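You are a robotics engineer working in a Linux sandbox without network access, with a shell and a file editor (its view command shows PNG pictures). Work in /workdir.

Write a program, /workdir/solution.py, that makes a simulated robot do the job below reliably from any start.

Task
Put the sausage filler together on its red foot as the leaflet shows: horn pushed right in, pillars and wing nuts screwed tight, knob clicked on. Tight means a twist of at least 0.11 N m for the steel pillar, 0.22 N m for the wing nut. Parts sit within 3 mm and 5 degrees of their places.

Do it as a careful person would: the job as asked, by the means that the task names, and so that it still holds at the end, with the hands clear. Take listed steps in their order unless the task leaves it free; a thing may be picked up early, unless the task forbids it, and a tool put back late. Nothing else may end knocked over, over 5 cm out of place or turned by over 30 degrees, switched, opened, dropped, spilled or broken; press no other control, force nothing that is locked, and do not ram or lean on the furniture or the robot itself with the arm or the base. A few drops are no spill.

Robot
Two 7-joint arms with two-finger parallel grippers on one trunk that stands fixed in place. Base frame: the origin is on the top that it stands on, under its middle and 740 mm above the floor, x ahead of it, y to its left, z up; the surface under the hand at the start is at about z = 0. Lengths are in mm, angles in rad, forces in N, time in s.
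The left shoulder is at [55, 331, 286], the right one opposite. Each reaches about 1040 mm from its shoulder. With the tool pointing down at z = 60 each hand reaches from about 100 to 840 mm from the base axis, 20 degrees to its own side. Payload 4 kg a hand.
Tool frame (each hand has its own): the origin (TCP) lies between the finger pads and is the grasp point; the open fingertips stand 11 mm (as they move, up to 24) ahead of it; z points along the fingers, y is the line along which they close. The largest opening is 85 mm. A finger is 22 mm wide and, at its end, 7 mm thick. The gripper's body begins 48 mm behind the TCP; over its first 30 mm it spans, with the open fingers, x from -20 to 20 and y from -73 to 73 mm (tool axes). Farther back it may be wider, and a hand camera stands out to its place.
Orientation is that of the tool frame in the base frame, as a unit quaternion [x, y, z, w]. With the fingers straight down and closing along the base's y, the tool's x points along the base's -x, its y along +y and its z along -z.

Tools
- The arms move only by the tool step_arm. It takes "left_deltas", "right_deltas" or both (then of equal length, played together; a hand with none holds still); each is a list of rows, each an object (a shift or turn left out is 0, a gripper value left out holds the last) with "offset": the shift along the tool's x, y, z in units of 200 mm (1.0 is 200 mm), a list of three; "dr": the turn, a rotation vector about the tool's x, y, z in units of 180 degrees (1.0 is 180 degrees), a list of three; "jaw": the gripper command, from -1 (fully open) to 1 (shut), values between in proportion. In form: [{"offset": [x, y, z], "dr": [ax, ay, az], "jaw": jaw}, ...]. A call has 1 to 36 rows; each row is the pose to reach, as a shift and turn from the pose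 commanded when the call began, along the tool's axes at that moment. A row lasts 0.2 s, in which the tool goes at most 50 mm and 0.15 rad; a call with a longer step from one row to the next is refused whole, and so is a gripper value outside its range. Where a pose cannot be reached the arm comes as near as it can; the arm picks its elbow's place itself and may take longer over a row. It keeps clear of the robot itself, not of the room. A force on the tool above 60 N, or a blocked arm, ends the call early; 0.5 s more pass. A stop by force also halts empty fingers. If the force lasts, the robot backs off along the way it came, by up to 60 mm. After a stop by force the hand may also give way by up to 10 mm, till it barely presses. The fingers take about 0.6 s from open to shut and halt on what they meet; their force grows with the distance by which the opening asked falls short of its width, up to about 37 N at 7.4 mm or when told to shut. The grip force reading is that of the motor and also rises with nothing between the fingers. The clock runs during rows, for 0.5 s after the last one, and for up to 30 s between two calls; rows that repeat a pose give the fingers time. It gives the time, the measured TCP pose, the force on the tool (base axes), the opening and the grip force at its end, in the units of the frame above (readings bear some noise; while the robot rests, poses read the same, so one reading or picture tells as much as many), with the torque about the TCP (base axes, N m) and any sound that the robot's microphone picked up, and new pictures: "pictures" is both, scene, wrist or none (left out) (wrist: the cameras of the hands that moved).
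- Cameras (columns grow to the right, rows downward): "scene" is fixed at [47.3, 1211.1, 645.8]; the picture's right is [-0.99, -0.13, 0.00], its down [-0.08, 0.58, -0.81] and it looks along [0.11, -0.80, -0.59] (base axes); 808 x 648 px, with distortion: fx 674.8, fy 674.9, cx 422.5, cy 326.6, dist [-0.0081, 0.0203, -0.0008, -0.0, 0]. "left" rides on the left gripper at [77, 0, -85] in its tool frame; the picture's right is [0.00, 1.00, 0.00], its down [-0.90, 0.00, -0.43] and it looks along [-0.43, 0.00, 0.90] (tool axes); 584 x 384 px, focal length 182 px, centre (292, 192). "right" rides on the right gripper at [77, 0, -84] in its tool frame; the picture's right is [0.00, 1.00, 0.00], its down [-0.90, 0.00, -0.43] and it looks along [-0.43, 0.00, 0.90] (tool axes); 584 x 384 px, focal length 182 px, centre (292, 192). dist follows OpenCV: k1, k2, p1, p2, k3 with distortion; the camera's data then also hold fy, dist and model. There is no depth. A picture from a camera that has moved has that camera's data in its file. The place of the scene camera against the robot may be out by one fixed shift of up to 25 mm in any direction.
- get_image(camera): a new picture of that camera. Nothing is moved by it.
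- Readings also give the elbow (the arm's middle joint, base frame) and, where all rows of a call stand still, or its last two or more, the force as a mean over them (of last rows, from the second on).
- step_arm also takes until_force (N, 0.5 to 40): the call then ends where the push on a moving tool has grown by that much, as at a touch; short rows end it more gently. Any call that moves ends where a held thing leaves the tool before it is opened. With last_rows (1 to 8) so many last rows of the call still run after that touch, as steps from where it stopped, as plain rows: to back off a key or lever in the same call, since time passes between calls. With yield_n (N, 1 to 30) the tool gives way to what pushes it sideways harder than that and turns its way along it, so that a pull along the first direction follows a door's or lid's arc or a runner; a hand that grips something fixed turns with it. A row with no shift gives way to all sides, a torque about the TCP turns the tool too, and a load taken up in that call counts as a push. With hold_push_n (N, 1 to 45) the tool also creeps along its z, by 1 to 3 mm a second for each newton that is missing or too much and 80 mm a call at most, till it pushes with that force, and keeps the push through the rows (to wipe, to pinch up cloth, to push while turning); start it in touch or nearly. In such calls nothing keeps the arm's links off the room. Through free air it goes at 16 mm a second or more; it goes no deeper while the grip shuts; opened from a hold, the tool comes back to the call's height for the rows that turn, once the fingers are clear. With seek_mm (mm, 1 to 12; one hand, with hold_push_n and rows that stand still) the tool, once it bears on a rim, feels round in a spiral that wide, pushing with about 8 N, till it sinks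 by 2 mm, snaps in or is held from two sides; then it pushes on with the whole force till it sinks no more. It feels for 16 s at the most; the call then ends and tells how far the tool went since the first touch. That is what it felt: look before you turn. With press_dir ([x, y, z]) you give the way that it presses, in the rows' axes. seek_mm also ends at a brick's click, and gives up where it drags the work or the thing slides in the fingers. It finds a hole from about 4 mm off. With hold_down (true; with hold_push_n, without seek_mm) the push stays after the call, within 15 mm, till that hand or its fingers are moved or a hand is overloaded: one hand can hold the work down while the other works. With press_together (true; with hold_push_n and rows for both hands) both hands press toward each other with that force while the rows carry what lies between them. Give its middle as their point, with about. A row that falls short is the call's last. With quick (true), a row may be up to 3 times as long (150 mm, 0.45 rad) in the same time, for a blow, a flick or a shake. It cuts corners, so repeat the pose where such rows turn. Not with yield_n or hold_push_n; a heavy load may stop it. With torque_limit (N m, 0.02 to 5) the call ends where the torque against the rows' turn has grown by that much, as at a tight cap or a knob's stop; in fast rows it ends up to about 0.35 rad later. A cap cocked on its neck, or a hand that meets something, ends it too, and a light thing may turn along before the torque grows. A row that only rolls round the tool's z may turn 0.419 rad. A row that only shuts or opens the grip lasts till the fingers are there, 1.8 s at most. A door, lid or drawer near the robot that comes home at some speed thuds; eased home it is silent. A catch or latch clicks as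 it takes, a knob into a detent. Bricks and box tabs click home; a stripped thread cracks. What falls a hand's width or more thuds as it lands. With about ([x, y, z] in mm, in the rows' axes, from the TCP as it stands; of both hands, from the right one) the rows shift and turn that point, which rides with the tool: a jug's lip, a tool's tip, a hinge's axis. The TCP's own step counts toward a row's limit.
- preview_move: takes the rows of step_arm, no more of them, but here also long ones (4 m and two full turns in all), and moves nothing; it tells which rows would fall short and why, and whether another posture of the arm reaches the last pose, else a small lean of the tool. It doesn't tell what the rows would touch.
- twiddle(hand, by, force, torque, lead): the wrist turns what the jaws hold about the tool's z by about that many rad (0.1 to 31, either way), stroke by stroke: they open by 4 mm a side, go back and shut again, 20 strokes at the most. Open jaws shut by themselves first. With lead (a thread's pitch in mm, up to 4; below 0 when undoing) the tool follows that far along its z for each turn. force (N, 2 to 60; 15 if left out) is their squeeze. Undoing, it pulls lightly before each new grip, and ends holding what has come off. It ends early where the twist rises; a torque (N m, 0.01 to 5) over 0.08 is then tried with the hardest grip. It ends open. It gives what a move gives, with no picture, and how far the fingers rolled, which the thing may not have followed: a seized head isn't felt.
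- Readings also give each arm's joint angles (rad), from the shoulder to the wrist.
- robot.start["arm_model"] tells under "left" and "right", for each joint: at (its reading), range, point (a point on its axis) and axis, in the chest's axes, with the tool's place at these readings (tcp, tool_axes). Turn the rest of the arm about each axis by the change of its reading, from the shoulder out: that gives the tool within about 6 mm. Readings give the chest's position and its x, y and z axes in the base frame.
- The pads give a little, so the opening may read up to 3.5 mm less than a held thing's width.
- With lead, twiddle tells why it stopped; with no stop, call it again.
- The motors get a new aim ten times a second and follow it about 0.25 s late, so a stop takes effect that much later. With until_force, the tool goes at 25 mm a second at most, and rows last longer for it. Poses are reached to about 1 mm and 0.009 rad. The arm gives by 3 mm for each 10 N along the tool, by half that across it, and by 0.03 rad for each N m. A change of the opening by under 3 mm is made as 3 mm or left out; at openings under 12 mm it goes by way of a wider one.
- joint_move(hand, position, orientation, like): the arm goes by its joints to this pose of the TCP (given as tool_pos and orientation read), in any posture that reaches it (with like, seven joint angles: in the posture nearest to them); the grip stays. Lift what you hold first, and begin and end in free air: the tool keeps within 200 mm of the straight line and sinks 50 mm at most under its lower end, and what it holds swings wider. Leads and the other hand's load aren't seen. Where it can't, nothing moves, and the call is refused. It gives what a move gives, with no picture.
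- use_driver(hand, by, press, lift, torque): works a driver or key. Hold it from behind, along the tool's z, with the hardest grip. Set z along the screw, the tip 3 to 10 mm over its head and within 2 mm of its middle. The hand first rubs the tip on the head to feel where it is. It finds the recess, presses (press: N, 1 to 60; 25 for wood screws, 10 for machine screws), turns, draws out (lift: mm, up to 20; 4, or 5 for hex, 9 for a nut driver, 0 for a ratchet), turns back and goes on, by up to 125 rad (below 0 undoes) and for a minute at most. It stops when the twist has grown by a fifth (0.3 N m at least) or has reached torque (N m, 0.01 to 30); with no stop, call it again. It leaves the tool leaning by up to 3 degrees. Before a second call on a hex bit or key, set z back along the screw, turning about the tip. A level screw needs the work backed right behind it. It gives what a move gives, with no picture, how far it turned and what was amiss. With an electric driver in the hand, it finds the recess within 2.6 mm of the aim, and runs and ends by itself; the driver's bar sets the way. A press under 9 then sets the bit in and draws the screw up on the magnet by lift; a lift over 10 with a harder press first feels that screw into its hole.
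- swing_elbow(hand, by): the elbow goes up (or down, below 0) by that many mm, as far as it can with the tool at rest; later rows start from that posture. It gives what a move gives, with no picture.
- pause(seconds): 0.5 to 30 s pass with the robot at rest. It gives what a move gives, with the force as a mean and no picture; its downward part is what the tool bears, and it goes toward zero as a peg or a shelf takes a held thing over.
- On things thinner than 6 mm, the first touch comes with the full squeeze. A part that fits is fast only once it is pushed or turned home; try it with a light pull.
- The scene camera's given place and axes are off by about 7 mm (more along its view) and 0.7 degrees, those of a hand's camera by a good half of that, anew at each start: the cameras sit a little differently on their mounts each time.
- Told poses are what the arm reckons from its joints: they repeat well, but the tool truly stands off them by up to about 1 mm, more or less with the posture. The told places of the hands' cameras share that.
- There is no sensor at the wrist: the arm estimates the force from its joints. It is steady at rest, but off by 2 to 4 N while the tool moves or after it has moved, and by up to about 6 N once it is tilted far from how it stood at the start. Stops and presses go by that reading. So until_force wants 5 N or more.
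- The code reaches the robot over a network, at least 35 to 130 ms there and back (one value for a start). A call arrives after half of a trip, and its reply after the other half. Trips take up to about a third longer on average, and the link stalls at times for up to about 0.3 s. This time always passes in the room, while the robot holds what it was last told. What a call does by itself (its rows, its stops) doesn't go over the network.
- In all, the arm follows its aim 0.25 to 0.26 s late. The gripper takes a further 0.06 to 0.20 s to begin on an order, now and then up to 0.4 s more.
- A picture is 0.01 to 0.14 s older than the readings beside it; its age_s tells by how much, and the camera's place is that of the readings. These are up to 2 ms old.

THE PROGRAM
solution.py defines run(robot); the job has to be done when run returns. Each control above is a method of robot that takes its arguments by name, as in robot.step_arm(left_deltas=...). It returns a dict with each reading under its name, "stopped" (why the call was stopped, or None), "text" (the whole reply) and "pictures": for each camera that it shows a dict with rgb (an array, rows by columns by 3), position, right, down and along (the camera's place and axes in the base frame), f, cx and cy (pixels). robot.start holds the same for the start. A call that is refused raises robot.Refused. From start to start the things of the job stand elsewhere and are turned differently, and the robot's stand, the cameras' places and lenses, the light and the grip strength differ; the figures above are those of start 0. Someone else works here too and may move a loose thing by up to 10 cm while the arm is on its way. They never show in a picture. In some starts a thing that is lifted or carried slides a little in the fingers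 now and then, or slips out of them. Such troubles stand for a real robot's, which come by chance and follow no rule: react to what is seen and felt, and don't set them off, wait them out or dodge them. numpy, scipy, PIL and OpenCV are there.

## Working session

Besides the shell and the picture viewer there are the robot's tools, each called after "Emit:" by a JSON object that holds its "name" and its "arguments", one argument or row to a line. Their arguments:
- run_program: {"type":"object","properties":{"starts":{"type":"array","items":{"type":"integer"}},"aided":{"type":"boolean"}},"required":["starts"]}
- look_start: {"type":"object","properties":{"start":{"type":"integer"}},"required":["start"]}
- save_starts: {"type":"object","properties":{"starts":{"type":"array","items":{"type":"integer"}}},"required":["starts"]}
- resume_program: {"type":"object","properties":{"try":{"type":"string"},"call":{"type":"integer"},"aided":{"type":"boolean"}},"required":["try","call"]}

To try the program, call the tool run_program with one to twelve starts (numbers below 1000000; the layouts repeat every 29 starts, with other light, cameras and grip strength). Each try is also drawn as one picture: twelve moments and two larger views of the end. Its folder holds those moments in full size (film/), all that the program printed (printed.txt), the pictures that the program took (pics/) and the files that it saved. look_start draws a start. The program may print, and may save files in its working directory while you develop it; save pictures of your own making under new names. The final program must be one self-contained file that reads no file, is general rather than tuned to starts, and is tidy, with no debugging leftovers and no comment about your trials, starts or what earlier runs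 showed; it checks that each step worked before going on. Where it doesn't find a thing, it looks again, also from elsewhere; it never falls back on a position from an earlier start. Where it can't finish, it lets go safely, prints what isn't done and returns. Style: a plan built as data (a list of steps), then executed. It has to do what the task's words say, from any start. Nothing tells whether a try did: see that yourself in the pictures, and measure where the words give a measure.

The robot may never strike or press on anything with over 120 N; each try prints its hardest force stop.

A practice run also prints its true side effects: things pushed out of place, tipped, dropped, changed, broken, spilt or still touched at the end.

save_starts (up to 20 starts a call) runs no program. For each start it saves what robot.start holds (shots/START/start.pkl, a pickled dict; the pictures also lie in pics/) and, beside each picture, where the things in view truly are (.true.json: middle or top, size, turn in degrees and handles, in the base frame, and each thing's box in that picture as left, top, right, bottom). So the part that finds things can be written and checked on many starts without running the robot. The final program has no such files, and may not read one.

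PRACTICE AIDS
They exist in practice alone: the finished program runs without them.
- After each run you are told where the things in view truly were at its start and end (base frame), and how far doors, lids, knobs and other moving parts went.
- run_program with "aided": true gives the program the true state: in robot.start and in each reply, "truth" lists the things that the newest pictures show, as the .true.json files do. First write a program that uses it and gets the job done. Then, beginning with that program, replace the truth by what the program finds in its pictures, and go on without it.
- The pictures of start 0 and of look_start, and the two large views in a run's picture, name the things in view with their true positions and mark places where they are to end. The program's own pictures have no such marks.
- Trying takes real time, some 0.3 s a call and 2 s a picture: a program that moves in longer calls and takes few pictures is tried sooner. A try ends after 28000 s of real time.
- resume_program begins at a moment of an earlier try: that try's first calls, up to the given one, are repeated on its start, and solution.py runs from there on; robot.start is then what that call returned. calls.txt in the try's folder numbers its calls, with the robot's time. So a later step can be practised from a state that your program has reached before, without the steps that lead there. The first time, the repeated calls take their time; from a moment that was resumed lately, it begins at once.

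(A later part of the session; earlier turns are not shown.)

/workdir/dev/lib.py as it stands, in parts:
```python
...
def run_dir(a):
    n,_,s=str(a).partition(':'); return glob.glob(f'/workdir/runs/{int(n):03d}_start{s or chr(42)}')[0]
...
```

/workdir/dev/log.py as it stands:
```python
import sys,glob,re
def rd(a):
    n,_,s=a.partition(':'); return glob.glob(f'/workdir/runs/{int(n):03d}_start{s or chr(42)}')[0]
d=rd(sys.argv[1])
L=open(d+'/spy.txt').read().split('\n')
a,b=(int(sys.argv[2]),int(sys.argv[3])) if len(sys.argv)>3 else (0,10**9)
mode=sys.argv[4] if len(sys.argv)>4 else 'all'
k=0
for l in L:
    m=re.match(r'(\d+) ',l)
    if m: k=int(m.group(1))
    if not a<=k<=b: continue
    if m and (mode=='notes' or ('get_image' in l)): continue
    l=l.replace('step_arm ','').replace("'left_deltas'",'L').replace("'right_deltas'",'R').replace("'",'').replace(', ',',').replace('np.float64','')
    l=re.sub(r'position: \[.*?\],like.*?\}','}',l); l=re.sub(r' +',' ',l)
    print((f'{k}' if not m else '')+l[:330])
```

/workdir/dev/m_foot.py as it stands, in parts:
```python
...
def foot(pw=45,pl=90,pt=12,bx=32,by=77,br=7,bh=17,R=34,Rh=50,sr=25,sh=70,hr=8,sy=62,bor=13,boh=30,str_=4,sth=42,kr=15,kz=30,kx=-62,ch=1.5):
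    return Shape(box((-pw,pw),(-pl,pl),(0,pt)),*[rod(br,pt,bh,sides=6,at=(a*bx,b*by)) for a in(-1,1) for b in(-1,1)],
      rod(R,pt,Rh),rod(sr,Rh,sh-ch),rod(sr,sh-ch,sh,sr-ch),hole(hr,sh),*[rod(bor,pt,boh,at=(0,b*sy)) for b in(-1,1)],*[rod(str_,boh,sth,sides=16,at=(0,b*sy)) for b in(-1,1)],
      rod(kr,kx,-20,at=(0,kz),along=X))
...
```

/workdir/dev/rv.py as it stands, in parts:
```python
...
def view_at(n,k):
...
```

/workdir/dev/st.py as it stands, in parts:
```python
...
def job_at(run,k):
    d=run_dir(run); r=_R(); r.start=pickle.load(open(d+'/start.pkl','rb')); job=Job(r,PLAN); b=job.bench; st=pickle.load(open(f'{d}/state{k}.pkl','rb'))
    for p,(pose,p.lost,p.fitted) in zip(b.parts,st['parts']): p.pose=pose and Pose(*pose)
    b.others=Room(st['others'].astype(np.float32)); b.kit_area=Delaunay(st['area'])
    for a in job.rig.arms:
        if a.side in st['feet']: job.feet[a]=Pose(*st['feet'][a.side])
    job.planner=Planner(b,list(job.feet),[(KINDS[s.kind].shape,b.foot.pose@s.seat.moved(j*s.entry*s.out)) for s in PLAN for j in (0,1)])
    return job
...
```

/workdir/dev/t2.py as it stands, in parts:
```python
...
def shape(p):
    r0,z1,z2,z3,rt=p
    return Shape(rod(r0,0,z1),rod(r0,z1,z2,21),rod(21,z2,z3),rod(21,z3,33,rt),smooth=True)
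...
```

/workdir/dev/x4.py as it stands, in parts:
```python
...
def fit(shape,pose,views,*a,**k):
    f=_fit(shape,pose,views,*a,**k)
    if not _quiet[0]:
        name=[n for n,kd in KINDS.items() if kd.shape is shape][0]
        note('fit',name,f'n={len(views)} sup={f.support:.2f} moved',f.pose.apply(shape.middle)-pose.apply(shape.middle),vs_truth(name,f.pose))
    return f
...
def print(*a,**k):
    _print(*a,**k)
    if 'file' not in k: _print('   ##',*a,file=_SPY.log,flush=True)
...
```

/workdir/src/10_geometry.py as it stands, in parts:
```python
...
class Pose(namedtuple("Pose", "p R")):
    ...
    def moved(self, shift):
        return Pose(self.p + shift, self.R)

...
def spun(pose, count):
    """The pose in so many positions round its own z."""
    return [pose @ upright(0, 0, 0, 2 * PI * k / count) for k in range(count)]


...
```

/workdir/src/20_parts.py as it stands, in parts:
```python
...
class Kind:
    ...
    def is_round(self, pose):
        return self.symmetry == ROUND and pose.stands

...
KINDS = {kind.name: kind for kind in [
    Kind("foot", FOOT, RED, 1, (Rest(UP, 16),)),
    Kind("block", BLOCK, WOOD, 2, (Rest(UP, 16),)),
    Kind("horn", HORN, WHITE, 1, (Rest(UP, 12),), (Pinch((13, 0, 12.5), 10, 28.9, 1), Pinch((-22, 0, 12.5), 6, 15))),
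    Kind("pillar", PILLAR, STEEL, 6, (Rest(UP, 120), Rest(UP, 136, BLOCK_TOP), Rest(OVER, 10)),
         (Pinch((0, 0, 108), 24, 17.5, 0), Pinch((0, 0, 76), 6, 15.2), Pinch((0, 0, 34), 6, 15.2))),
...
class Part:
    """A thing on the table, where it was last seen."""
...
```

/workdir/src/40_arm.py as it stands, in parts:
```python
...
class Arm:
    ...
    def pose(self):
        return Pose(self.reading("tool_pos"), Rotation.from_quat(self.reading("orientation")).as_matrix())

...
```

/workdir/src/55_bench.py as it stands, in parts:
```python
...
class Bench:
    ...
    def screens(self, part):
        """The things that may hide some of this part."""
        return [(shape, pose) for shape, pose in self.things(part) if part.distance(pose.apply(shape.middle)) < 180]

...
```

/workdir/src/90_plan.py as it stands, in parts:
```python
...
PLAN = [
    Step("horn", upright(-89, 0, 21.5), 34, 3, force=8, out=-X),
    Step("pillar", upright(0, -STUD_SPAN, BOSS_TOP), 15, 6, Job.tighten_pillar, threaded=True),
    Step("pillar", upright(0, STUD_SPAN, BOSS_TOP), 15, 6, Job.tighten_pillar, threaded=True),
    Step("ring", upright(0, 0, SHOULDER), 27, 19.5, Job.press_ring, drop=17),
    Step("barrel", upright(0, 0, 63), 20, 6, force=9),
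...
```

```bash
cd /workdir; python3 dev/log.py 49:66 1040 1200 notes | grep "DROP\|##\|# search nut\|> take\|# truth\|sightings nut\|confirm nut" | grep -v "crossbar\|242.0,709\|241.0,710" | cut -c1-190 | head -50; cd dev; cat > t9.py <<'EOF'
from rv import *
from st import job_at
# support of "the part is in its seat" before and after it was put there
for run in ('43:79','43:69','46:61','46:88'):
    d=run_dir(run); L=open(d+'/spy.txt').read()
    calls={int(k):int(n) for k,n in re.findall(r'STEP (\d+) \w+ at spy call (\d+)',L)}
    out=[]
    for k in range(1,10):
        job=job_at(run,k); b=job.bench; st=PLAN[k]; kind=KINDS[st.kind]; seat=b.foot.pose@st.seat; r=[]
        for c in (calls[k],calls[k+1]):
            v=view_at(run,c)[0]; sp=np.array([1.5,1.5,3,.03,.03,.3*(not kind.is_round(seat))])
            fs=[(fit(kind.shape,p.moved(h*Z),[v],sp,(3,2,1.5),about=kind.shape.middle,screens=b.screens(Part(kind,seat))).support,h) for h in range(0,int(st.entry)-4,5) for p in (spun(seat,8)[:4] if st.kind=='nut' else [seat])]
            r.append('%.2f@%d/%.2f'%(*max(fs),fs[0][0]))
        out.append(f'{st.kind} {r[0]} | {r[1]}')
    print(run,'; '.join(out))
EOF
python3 t9.py
```

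```text
1053 # > take nut left tilt 0 fits True [240.44 709.69 0. ]->[310.39 308.18 168. ]
1055 # confirm nut n=1 sup=0.63 moved [ 0.37 -0.03 0. ] err [-0.19 -0.34 -0.75] yaw -29.7/-30.0 tilt 0.0/0 z0 [0.0,21.0]
1059 # confirm nut n=1 sup=0.55 moved [-0.41 -0.22 0. ] err [-0.6 -0.56 -0.75] yaw -30.4/-30.0 tilt 0.0/0 z0 [0.0,21.0]
1062 # DROP nut [240.58 709.75 142.42]
1064 ## nut: test drop
1074 # confirm nut n=4 sup=0.59 moved [-0.18 0.05 0. ] err [ 0.59 -0.31 -0.75] yaw 124.8/125.0 tilt 0.0/0 z0 [0.0,21.0]
1074 # sightings nut [(0.49,0.79,242,709,10),(0.44,0.72,207,609,10),(0.37,0.79,242,709,10),(0.35,0.72,206,608,11)]
1074 # search nut (array([242.,709., 10.]),err [-0.2 -0.14 -0.75] yaw 149.9/-30.0 tilt 0.0/0 z0 [0.0,21.0])
1074 # truth {name: wing nut,centre: [206.0,609.0,11.0],size: [38.0,18.0,21.0],yaw: 125.0,tilt: 0,foot_top_z: [0.0,21.0]}
1074 ## nut: done
1074 # > take nut left tilt 0 fits True [206.59 608.69 0. ]->[310.2 432.18 168. ]
1076 # confirm nut n=1 sup=0.66 moved [ 0.3 -0.09 0. ] err [ 0.89 -0.39 -0.75] yaw 124.7/125.0 tilt 0.0/0 z0 [0.0,21.0]
1080 # confirm nut n=1 sup=0.56 moved [-0.43 -0.1 0. ] err [ 0.46 -0.49 -0.75] yaw 121.8/125.0 tilt 0.0/0 z0 [0.0,21.0]
1085 # DROP nut [303.04 465.04 200. ]
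1087 ## nut: test drop
1097 # sightings nut [(0.22,0.69,206,511,9),(0.09,0.43,213,509,10),(0.09,0.42,214,508,10),(0.08,0.44,202,512,10)]
1097 # search nut (array([206.,511., 9.]),err [ 1.98 -0.26 1.1 ] yaw -1.5/179.0 tilt 90.0/90 z0 [-7.0,23.0])
1097 # truth {name: wing nut,centre: [204.0,511.0,8.0],size: [38.0,18.0,21.0],yaw: 179.0,tilt: 90,foot_top_z: [-7.0,23.0]}
1097 ## nut: there is no room to move the nut
1106 # confirm nut n=4 sup=0.39 moved [-2.98 0.94 0. ] err [-1. 0.68 1.1 ] yaw -2.7/179.0 tilt 90.0/90 z0 [-7.0,23.0]
1106 # truth {name: wing nut,centre: [204.0,511.0,8.0],size: [38.0,18.0,21.0],yaw: 179.0,tilt: 90,foot_top_z: [-7.0,23.0]}
1106 # > take nut left tilt 105 fits False [203.48 521.91 9.1 ]->[450.25 70.18 9.1 ]
1109 # confirm nut n=1 sup=0.56 moved [ 0.92 -0.43 0. ] err [-0.07 0.25 1.1 ] yaw -4.4/179.0 tilt 90.0/90 z0 [-7.0,23.0]
1113 # confirm nut n=1 sup=0.39 moved [-1.45 -0.22 0. ] err [-1.52 0.02 1.1 ] yaw -8.3/179.0 tilt 90.0/90 z0 [-7.0,23.0]
1116 ## nut: the grip on the nut reads 26.7 mm
1128 # confirm nut n=4 sup=0.49 moved [-2.98 0.96 0. ] err [ 0.49 -0.02 1.1 ] yaw -10.8/171.0 tilt 90.0/90 z0 [-7.0,23.0]
1128 # truth {name: wing nut,centre: [199.0,512.0,8.0],size: [38.0,18.0,21.0],yaw: 171.0,tilt: 90,foot_top_z: [-7.0,23.0]}
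1128 # > take nut left tilt 105 fits False [201.41 522.05 9.1 ]->[450.25 70.18 9.1 ]
1131 # confirm nut n=1 sup=0.51 moved [-0.49 -0.29 0. ] err [ 0.01 -0.31 1.1 ] yaw -12.0/171.0 tilt 90.0/90 z0 [-7.0,23.0]
1135 # confirm nut n=1 sup=0.39 moved [-0.21 1.25 0. ] err [-0.2 0.94 1.1 ] yaw -10.3/171.0 tilt 90.0/90 z0 [-7.0,23.0]
1138 ## nut: the grip on the nut reads 25.7 mm
1149 # confirm nut n=4 sup=0.43 moved [-1.06 -7.23 0. ] err [0.73 0.71 1.1 ] yaw -22.1/157.0 tilt 90.0/125 z0 [-6.0,21.0]
1149 # truth {name: wing nut,centre: [197.0,505.0,8.0],size: [38.0,18.0,21.0],yaw: 157.0,tilt: 125,foot_top_z: [-6.0,21.0]}
1149 # > take nut left tilt 105 fits False [201.59 515.2 9.1 ]->[450.25 70.18 9.1 ]
1152 # confirm nut n=1 sup=0.49 moved [-0.48 -0.3 0. ] err [0.25 0.41 1.1 ] yaw -23.4/157.0 tilt 90.0/125 z0 [-6.0,21.0]
1156 # confirm nut n=1 sup=0.34 moved [-0.12 1.05 0. ] err [0.13 1.46 1.1 ] yaw -24.4/157.0 tilt 90.0/125 z0 [-6.0,21.0]
1166 # > take nut left tilt 30 fits False [450.25 70.18 9.1 ]->[320. 640.18 0. ]
1170 # confirm nut n=1 sup=0.39 moved [-4.43 -0.02 0. ] err [-3.43 0.16 1.1 ] yaw -88.2/91.0 tilt 90.0/125 z0 [-6.0,21.0]
1174 # confirm nut n=1 sup=0.43 moved [3.16 0.6 0. ] err [-0.27 0.77 1.1 ] yaw -89.7/91.0 tilt 90.0/125 z0 [-6.0,21.0]
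1184 ## nut: done
1184 # > take buffer left tilt 0 fits True [523.62 67.5 0. ]->[310.29 370.18 168. ]
1196 # DROP buffer [524.46 66.59 84.89]
1198 ## buffer: test drop
43:79 pillar 0.16@0/0.16 | 0.53@0/0.53; pillar 0.14@0/0.14 | 0.43@0/0.43; ring 0.45@15/0.31 | 0.61@5/0.60; barrel 0.29@0/0.29 | 0.67@0/0.67; piston 0.42@65/0.14 | 0.61@0/0.61; crossbar 0.19@55/0.18 | 0.64@0/0.64; nut 0.18@0/0.13 | 0.53@5/0.36; nut 0.27@0/0.21 | 0.60@0/0.39; buffer 0.27@0/0.27 | 0.62@5/0.59
43:69 pillar 0.08@0/0.08 | 0.58@0/0.58; pillar 0.11@0/0.11 | 0.59@0/0.59; ring 0.56@10/0.42 | 0.50@10/0.44; barrel 0.21@0/0.21 | 0.78@0/0.78; piston 0.41@65/0.07 | 0.59@0/0.59; crossbar 0.25@35/0.18 | 0.58@0/0.58; nut 0.28@5/0.20 | 0.69@0/0.37; nut 0.13@0/0.13 | 0.68@0/0.39; buffer 0.24@25/0.19 | 0.57@0/0.57
46:61 pillar 0.14@0/0.14 | 0.56@0/0.56; pillar 0.15@10/0.14 | 0.48@0/0.48; ring 0.60@15/0.41 | 0.62@5/0.59; barrel 0.34@0/0.34 | 0.65@0/0.65; piston 0.35@65/0.20 | 0.59@0/0.59; crossbar 0.28@45/0.21 | 0.73@0/0.73; nut 0.31@5/0.24 | 0.73@0/0.40; nut 0.19@5/0.16 | 0.70@0/0.38; buffer 0.23@30/0.17 | 0.66@0/0.66
46:88 pillar 0.24@5/0.17 | 0.63@0/0.63; pillar 0.14@0/0.14 | 0.55@0/0.55; ring 0.56@10/0.42 | 0.49@5/0.41; barrel 0.25@5/0.19 | 0.64@0/0.64; piston 0.39@65/0.20 | 0.69@0/0.69; crossbar 0.27@40/0.23 | 0.68@0/0.68; nut 0.46@0/0.22 | 0.68@0/0.41; nut 0.14@0/0.13 | 0.68@5/0.41; buffer 0.23@5/0.19 | 0.61@5/0.57
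```

```bash
cd /workdir; wc -l src/*.py; ls dev runs | head -120
```

```text
   17 src/00_head.py
  182 src/10_geometry.py
  133 src/20_parts.py
   38 src/25_hand.py
  160 src/30_vision.py
  113 src/35_search.py
  155 src/40_arm.py
   43 src/50_room.py
   96 src/55_bench.py
  151 src/60_moves.py
  400 src/70_job.py
   40 src/90_plan.py
 1528 total
dev:
bench1.py
bench2.py
bench3.py
build.py
data.py
det.py
det2.py
detrep.py
e1.py
explore_lib.py
geo.py
go.sh
hops.py
lib.py
log.py
m.py
m_foot.py
m_parts.py
out
p.py
rv.py
sag.py
sheet.py
spy.py
st.py
ster.py
sub.py
t.py
t2.py
t3.py
t4.py
t5.py
t6.py
t7.py
t8.py
t9.py
vis.py
x1.py
x2.py
x3.py
x4.py
x5.py
x6.py
xlib.py

runs:
002_start1
004_start7
005_start21
006_start21
007_start21
008_start0
009_start21
010_start21
011_start21
012_start21
013_start21
014_start6
015_start6
016_start35
017_start35
018_start35
019_start35
020_start35
021_start35
022_start35
023_start35
024_start35
025_start35
026_start35
027_start35
028_start35
029_start35
030_start29
030_start30
031_start31
031_start32
031_start33
031_start34
031_start36
031_start37
031_start38
031_start39
031_start40
031_start41
031_start42
031_start64
032_start34
032_start54
033_start43
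033_start54
034_start44
034_start45
034_start46
034_start47
034_start48
034_start49
034_start50
034_start51
034_start52
034_start53
034_start55
034_start56
035_start44
036_start47
037_start47
038_start47
039_start47
040_start47
041_start58
041_start59
041_start79
042_start59
042_start69
042_start79
043_start59
043_start69
043_start79
044_start71
```

```bash
cd /workdir; cat src/00_head.py src/10_geometry.py src/20_parts.py src/25_hand.py
```

```text
"""Put the sausage filler together on its red foot, in the order of the leaflet.

Lengths are in mm, angles in rad, forces in N; places are in the robot's base frame.
"""
from collections import Counter, namedtuple
from contextlib import suppress
from dataclasses import dataclass
from functools import cache, cached_property
from itertools import pairwise, product

import cv2
import numpy as np
from scipy.spatial import ConvexHull, Delaunay, KDTree
from scipy.spatial.transform import Rotation

PI = np.pi
X, Y, Z = np.eye(3)
# ------------------------------------------------------------------ geometry

def wrap(angle, period=2 * PI):
    return (angle + period / 2) % period - period / 2


def turn(vector):
    return Rotation.from_rotvec(vector).as_matrix()


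def turn_of(matrix):
    return Rotation.from_matrix(matrix).as_rotvec()


def heading(yaw):
    return np.array([np.cos(yaw), np.sin(yaw), 0.0])


def ring_of(radius, count):
    return [radius * heading(2 * PI * k / count) for k in range(count)]


def bearing(vector):
    return np.arctan2(vector[1], vector[0])


def length(vector):
    return np.linalg.norm(vector, axis=-1)


class Pose(namedtuple("Pose", "p R")):
    """A place p and axes R (as columns)."""

    def __matmul__(self, other):
        return Pose(self.apply(other.p), self.R @ other.R)

    def apply(self, points):
        return np.asarray(points, float) @ self.R.T + self.p

    def inverse(self):
        return Pose(-self.p @ self.R, self.R.T)

    def moved(self, shift):
        return Pose(self.p + shift, self.R)

    def at_height(self, z):
        return self.moved((z - self.p[2]) * Z)

    def nudged(self, change, about=(0, 0, 0)):
        """Shifted by change[:3], and turned by change[3:] about a point of its own."""
        R = turn(change[3:]) @ self.R
        return Pose(self.apply(about) + change[:3] - R @ about, R)

    @property
    def stands(self):
        """Whether its z is more or less plumb."""
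        return abs(self.R[2, 2]) > 0.8

    @property
    def yaw(self):
        return np.arctan2(-self.R[0, 1], self.R[1, 1])


def spun(pose, count):
    """The pose in so many positions round its own z."""
    return [pose @ upright(0, 0, 0, 2 * PI * k / count) for k in range(count)]


def upright(x, y, z=0.0, yaw=0.0):
    return Pose(np.array([x, y, z], float), turn(yaw * Z))


def pointing_down(yaw, tilt=0.0):
    """Tool axes whose camera faces along yaw; a tilt swings the fingers to the camera's side."""
    return turn(yaw * Z) @ np.diag([-1.0, 1.0, -1.0]) @ turn(tilt * Y)


class Solid:
    """A convex piece between two polygons, with sample points along its edges."""

    def __init__(self, lower, upper, outlined=True, opaque=True):
        self.corners = np.vstack([lower, upper])
        self.planes = np.unique(ConvexHull(self.corners).equations.round(5), axis=0)
        self.outlined, self.opaque = outlined, opaque

    def edges(self, spacing):
        """Rows of point, direction and the normals of the two faces that meet there."""
        lower, upper = np.split(self.corners, 2)
        pairs = [(lower, np.roll(lower, 1, 0)), (upper, np.roll(upper, 1, 0)), (lower, upper)]
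        for starts, ends in pairs if self.opaque else pairs[1:2]:
            for a, b in zip(starts, ends):
                touching = np.abs(self.planes @ np.append((a + b) / 2, 1)) < 0.01
                faces = self.planes[touching, :3]
                other = faces[np.argmin(faces @ faces[0])]
                normals = (faces[0], other) if self.opaque else (self.top, self.top)
                count = max(1, round(length(b - a) / spacing))
                for t in (np.arange(count) + 0.5) / count:
                    yield np.r_[a + t * (b - a), (b - a) / length(b - a), *normals]

    @property
    def top(self):
        lower, upper = np.split(self.corners, 2)
        axis = upper.mean(0) - lower.mean(0)
        return axis / length(axis)

    def hides(self, points, eye):
        """Which of the points lie behind or inside this piece, as seen from the eye."""
        depth = points @ self.planes[:, :3].T + self.planes[:, 3] + 0.4
        slope = (eye - points) @ self.planes[:, :3].T
        share = -depth / np.where(np.abs(slope) < 1e-9, 1e-9, slope)
        enters = np.where(slope < 0, share, 0).max(1)
        leaves = np.where(slope >= 0, share, 1).min(1)
        return enters < leaves


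def rod(radius, start, end, end_radius=None, sides=32, at=(0, 0), along=Z, **options):
    """A cylinder, cone or prism; along=X lays it down, and at is then (y, z)."""
    angles = 2 * PI * np.arange(sides) / sides
    ring = np.c_[np.cos(angles), np.sin(angles)]
    order = [0, 1, 2] if along is Z else [2, 0, 1]
    ends = [(radius, start), (end_radius or radius, end)]
    return Solid(*[np.c_[r * ring + at, np.full(sides, h)][:, order] for r, h in ends], **options)


def hole(radius, height, **options):
    return rod(radius, height - 1, height, opaque=False, **options)


def box(xs, ys, zs, **options):
    outline = [(xs[0], ys[0]), (xs[1], ys[0]), (xs[1], ys[1]), (xs[0], ys[1])]
    return Solid(*[np.array([(x, y, z) for x, y in outline], float) for z in zs], **options)


class Shape:
    """A thing made of convex pieces; of a smooth one only the contour shows."""

    def __init__(self, *solids, spacing=2.5, smooth=False):
        self.solids, self.spacing, self.smooth = solids, spacing, smooth

    @cached_property
    def edges(self):
        return np.array([row for solid in self.solids if solid.outlined
                         for row in solid.edges(self.spacing)])

    @cached_property
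    def corners(self):
        return np.vstack([solid.corners for solid in self.solids])

    @cached_property
    def middle(self):
        return (self.corners.min(0) + self.corners.max(0)) / 2

    def holds(self, point, margin):
        return any((solid.planes @ np.append(point, 1)).max() < margin for solid in self.solids)

    def hides(self, points, eye):
        return np.any([solid.hides(points, eye) for solid in self.solids if solid.opaque], axis=0)

    def outline(self, eye):
        """Points and directions of the edges that show from the eye, in the shape's own axes."""
        points, directions, first, second = np.split(self.edges, 4, axis=1)
        facing = [((eye - points) * normal).sum(1) > 0 for normal in (first, second)]
        cosine = (first * second).sum(1)
        sharp = (cosine < 0.8) | (cosine > 0.9999)
        shows = (facing[0] ^ facing[1]) | (sharp & facing[0])
        beyond = self.smooth * (points[shows] - eye)
        shows[shows] = ~self.hides(points[shows] + beyond, eye)
        return points[shows], directions[shows]


def paint(image, pixels, value):
    """Fill the convex hull of the pixels."""
    cv2.fillConvexPoly(image, cv2.convexHull(pixels.round().astype(np.int32)), np.atleast_1d(value).astype(float).tolist())


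def warp(image, homography, size):
    return cv2.warpPerspective(image, homography, size, flags=cv2.INTER_LINEAR | cv2.WARP_INVERSE_MAP)


def grow(image, radius):
    size = 2 * round(radius) + 1
    return cv2.dilate(image, cv2.getStructuringElement(cv2.MORPH_ELLIPSE, (size, size)))
# ------------------------------------------------------------------ the kit

STUD_SPAN = 62.0
SOCKET_FACE, SOCKET_HEIGHT = -62.0, 34.0
BOSS_TOP, STUD_TOP, SHOULDER, SPIGOT_TOP = 30.0, 37.5, 55.0, 75.0
BLOCK_TOP, PIN_SPAN = 16.0, 30.0


def wing(side):
    outline = [(7.3, 1.8), (18.8, 8.4), (18.8, 20.5), (12.5, 20.5), (7.3, 10)]
    return Solid(*[np.array([(side * x, y, z) for x, z in outline]) for y in (-1.8, 1.8)])


FOOT = Shape(
    box((-46, 46), (-87.7, 87.7), (0, 9.5)),
    rod(34, 9.5, SHOULDER, outlined=False),
    rod(25.9, SHOULDER, SPIGOT_TOP - 2),
    hole(9, SPIGOT_TOP),
    rod(15, SOCKET_FACE, -30, at=(0, SOCKET_HEIGHT), along=X),
    *[rod(12, 9.5, BOSS_TOP, at=(0, y), outlined=False) for y in (-STUD_SPAN, STUD_SPAN)],
    *[rod(3.8, BOSS_TOP, STUD_TOP, at=(0, y), sides=16) for y in (-STUD_SPAN, STUD_SPAN)],
    *[rod(6, 9.5, 14, at=(x, y), sides=6) for x in (-33, 33) for y in (-75, 75)])
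HORN = Shape(rod(5.7, -51, 1.5, 8.2, at=(0, 12.5), along=X),
             rod(14.6, 1.5, 27, sides=6, at=(0, 12.5), along=X),
             rod(9.1, 27, 51, at=(0, 12.5), along=X))
PILLAR = Shape(rod(9.7, 0, 10), rod(7.6, 10, 93), rod(9.9, 93, 123.3, sides=6),
               rod(3.8, 123.3, 144.4, sides=16))
BLOCK = Shape(box((-60, 60), (-30, 30), (0, BLOCK_TOP)))
RING = Shape(rod(30, 0, 8), hole(26.3, 8))
BARREL = Shape(rod(29, 0, 90), hole(26, 90))
PISTON = Shape(rod(25.6, 0, 14), rod(6, 14, 132, sides=16))
CROSSBAR = Shape(box((-78, 78), (-14, 14), (0, 14)), hole(6.6, 14),
                 *[hole(4.5, 14, at=(x, 0), sides=16) for x in (-STUD_SPAN, STUD_SPAN)])
NUT = Shape(rod(9.1, 0, 10), hole(4.2, 10, sides=16), wing(1), wing(-1), spacing=1.5)
BUFFER = Shape(rod(13, 0, 14), hole(7.4, 14))
KNOB = Shape(rod(13.8, 0, 20.5), rod(21, 20.5, 30), rod(21, 30, 33, 16), smooth=True)

ROUND = 24

# A way to lie: the turn from upright, the height at which the outline shows best, what it stands on.
Rest = namedtuple("Rest", "tilt level floor", defaults=[0.0])


class Pinch(namedtuple("Pinch", "point bite width lean squeeze yaw", defaults=[-1.0, 0.0, 0.0])):
    """A way to grip: the point between the pads, how far the fingertips pass it, the width there, the
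    most that the tool may lean when it fits the part (below 0: the grip is only for righting the part),
    the opening asked for, and the turn from closing along y."""

@dataclass(frozen=True, eq=False)
class Kind:
    """A kind of thing. Its tint is how it stands out from the table: lighter, redder, yellower."""

    name: str
    shape: Shape
    tint: tuple
    symmetry: int
    rests: tuple
    pinches: tuple = ()

    def resting(self, rest):
        """Its pose when it lies that way with its middle over the origin."""
        R = turn(rest.tilt)
        lowest = (self.shape.corners @ R[2]).min()
        return Pose(np.r_[-(R @ self.shape.middle)[:2], rest.floor - lowest], R)

    def settled(self, pose):
        """The pose out of the table, and rolled so that its y is level where that makes no difference."""
        if self.symmetry > 2 and not pose.stands:
            pose = pose @ upright(0, 0, 0, np.arctan2(-pose.R[2, 1], -pose.R[2, 0]))
        return pose.moved(max(0, -pose.apply(self.shape.corners)[:, 2].min()) * Z)

    def is_round(self, pose):
        return self.symmetry == ROUND and pose.stands

    def alike(self, pose):
        """The poses that cannot be told from this one and leave the same side down."""
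        return spun(pose, self.symmetry if pose.stands else 1)


RED, ORANGE, BRASS, WOOD = (0, 0.94, -0.29), (0.2, 0.3, 0.35), (0.1, -0.12, 0.48), (0.3, -0.14, 0)
WHITE, STEEL, DARK = (0.65, -0.5, -0.6), (0.3, -0.4, -0.5), (-0.6, -0.15, -0.3)
UP, OVER = 0 * Y, PI / 2 * Y

KINDS = {kind.name: kind for kind in [
    Kind("foot", FOOT, RED, 1, (Rest(UP, 16),)),
    Kind("block", BLOCK, WOOD, 2, (Rest(UP, 16),)),
    Kind("horn", HORN, WHITE, 1, (Rest(UP, 12),), (Pinch((13, 0, 12.5), 10, 28.9, 1), Pinch((-22, 0, 12.5), 6, 15))),
    Kind("pillar", PILLAR, STEEL, 6, (Rest(UP, 120), Rest(UP, 136, BLOCK_TOP), Rest(OVER, 10)),
         (Pinch((0, 0, 108), 24, 17.5, 0), Pinch((0, 0, 76), 6, 15.2), Pinch((0, 0, 34), 6, 15.2))),
    Kind("ring", RING, ORANGE, ROUND, (Rest(UP, 6),), (Pinch((0, 28.2, 4), 0.5, 5.3, 0.2),)),
    Kind("barrel", BARREL, STEEL, ROUND, (Rest(UP, 88), Rest(OVER, 30)),
         (Pinch((0, 0, 72), 8, 57.3, 1), Pinch((0, 0, 30), 8, 57.3))),
    Kind("piston", PISTON, WHITE, ROUND, (Rest(UP, 12), Rest(1.735 * Y, 20)),
         (Pinch((0, 0, 116), 20, 12, 1), Pinch((0, 0, 50), 10, 12))),
    Kind("crossbar", CROSSBAR, RED, 2, (Rest(UP, 12),), (Pinch((0, 0, 7), 5, 28.1, 1), Pinch((40, 0, 7), 5, 28.1))),
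    Kind("nut", NUT, BRASS, 2, (Rest(UP, 12), Rest(PI / 2 * X, 10), Rest(PI * X, 16)),
         (Pinch((0, 0, 15), 4, 3.9, 0), Pinch((0, 0, 6), 4, 18.2), Pinch((0, 0, 14), 6, 37.6, yaw=PI / 2),
          Pinch((0, 0, 9), 4, 37.6, yaw=PI / 2))),
    Kind("buffer", BUFFER, DARK, ROUND, (Rest(UP, 12), Rest(OVER, 13)),
         (Pinch((0, 0, 7), 5, 23.5, 0.6, squeeze=21),)),
    Kind("knob", KNOB, WOOD, ROUND, (Rest(UP, 28), Rest(PI * Y, 14), Rest(1.17 * Y, 20)),
         (Pinch((0, 0, 24.5), 7.5, 42.1, 0.6),))]}


@dataclass(eq=False)
class Part:
    """A thing on the table, where it was last seen."""

    kind: Kind
    pose: Pose = None
    lost: bool = True
    fitted: bool = False

    @property
    def middle(self):
        return self.pose.apply(self.kind.shape.middle)

    @property
    def thing(self):
        return self.kind.shape, self.pose

    def lookalikes(self):
        """Poses that look much like this one from above: of a lying part, slid along and turned end for end."""
        if self.pose.stands:
            return [self.pose]
        ends = [self.pose.nudged(np.r_[0, 0, 0, yaw * Z], self.kind.shape.middle) for yaw in (0, PI)]
        return [pose.moved(along * pose.R[:, 2] * (1, 1, 0)) for pose in ends for along in range(-24, 25, 8)]

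    def holds(self, point):
        return self.kind.shape.holds(self.pose.inverse().apply(point), 6)

    def distance(self, point):
        return length((self.middle - point)[:2])
# ------------------------------------------------------------------ the hand

def fingertip(opening):
    """How far the fingertips stand ahead of the TCP."""
    return np.sqrt(57 ** 2 - (opening / 2 - 6.3) ** 2) - 33


def hand_boxes(opening):
    """The hand as boxes (x range, y range, z range) in the tool's axes."""
    half, tip = opening / 2, fingertip(opening)
    finger = [((-11, 11), (half, half + 8), (tip - 16, tip)),
              ((-11, 11), (half, half + 11), (tip - 38, tip - 16)),
              ((-15, 15), (half - 2, half + 26), (tip - 60, tip - 40)),
              ((-19, 19), (0, 62 + half / 4), (-104, -62)),
              ((-19, 19), (half / 2, half + 31), (-62, tip - 58))]
    mirrored = [(xs, (-ys[1], -ys[0]), zs) for xs, ys, zs in finger]
    return finger + mirrored + [((-20, 20), (-30, 30), (-62, -48)),
                                ((-53, -30), (-15, 15), (-121, -85)),
                                ((-40, 40), (-40, 40), (-260, -100)),
                                ((60, 100), (-15, 15), (-125, -83)),
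                                ((30, 82), (-47, 47), (-172, -143)),
                                ((-60, 60), (-60, 60), (-360, -260))]


@cache
def hand_points(opening):
    """Points all over those faces of the hand that can come to lie underneath."""
    points = []
    for ranges in hand_boxes(opening):
        xs, ys, zs = [np.linspace(low, high, int((high - low) / 8) + 2) for low, high in ranges]
        points += [*product(xs, ys, zs[-1:]), *product(xs[[0, -1]], ys, zs)]
    return np.array(points)


def touches_hand(points, opening):
    """Whether any of these points, in the tool's axes, comes within 3 mm of the hand behind its pads."""
    return any(np.all((points > low - 3) & (points < high + 3), axis=1).any()
               for low, high in np.transpose(hand_boxes(opening), (0, 2, 1)) if high[0] > 11)
```

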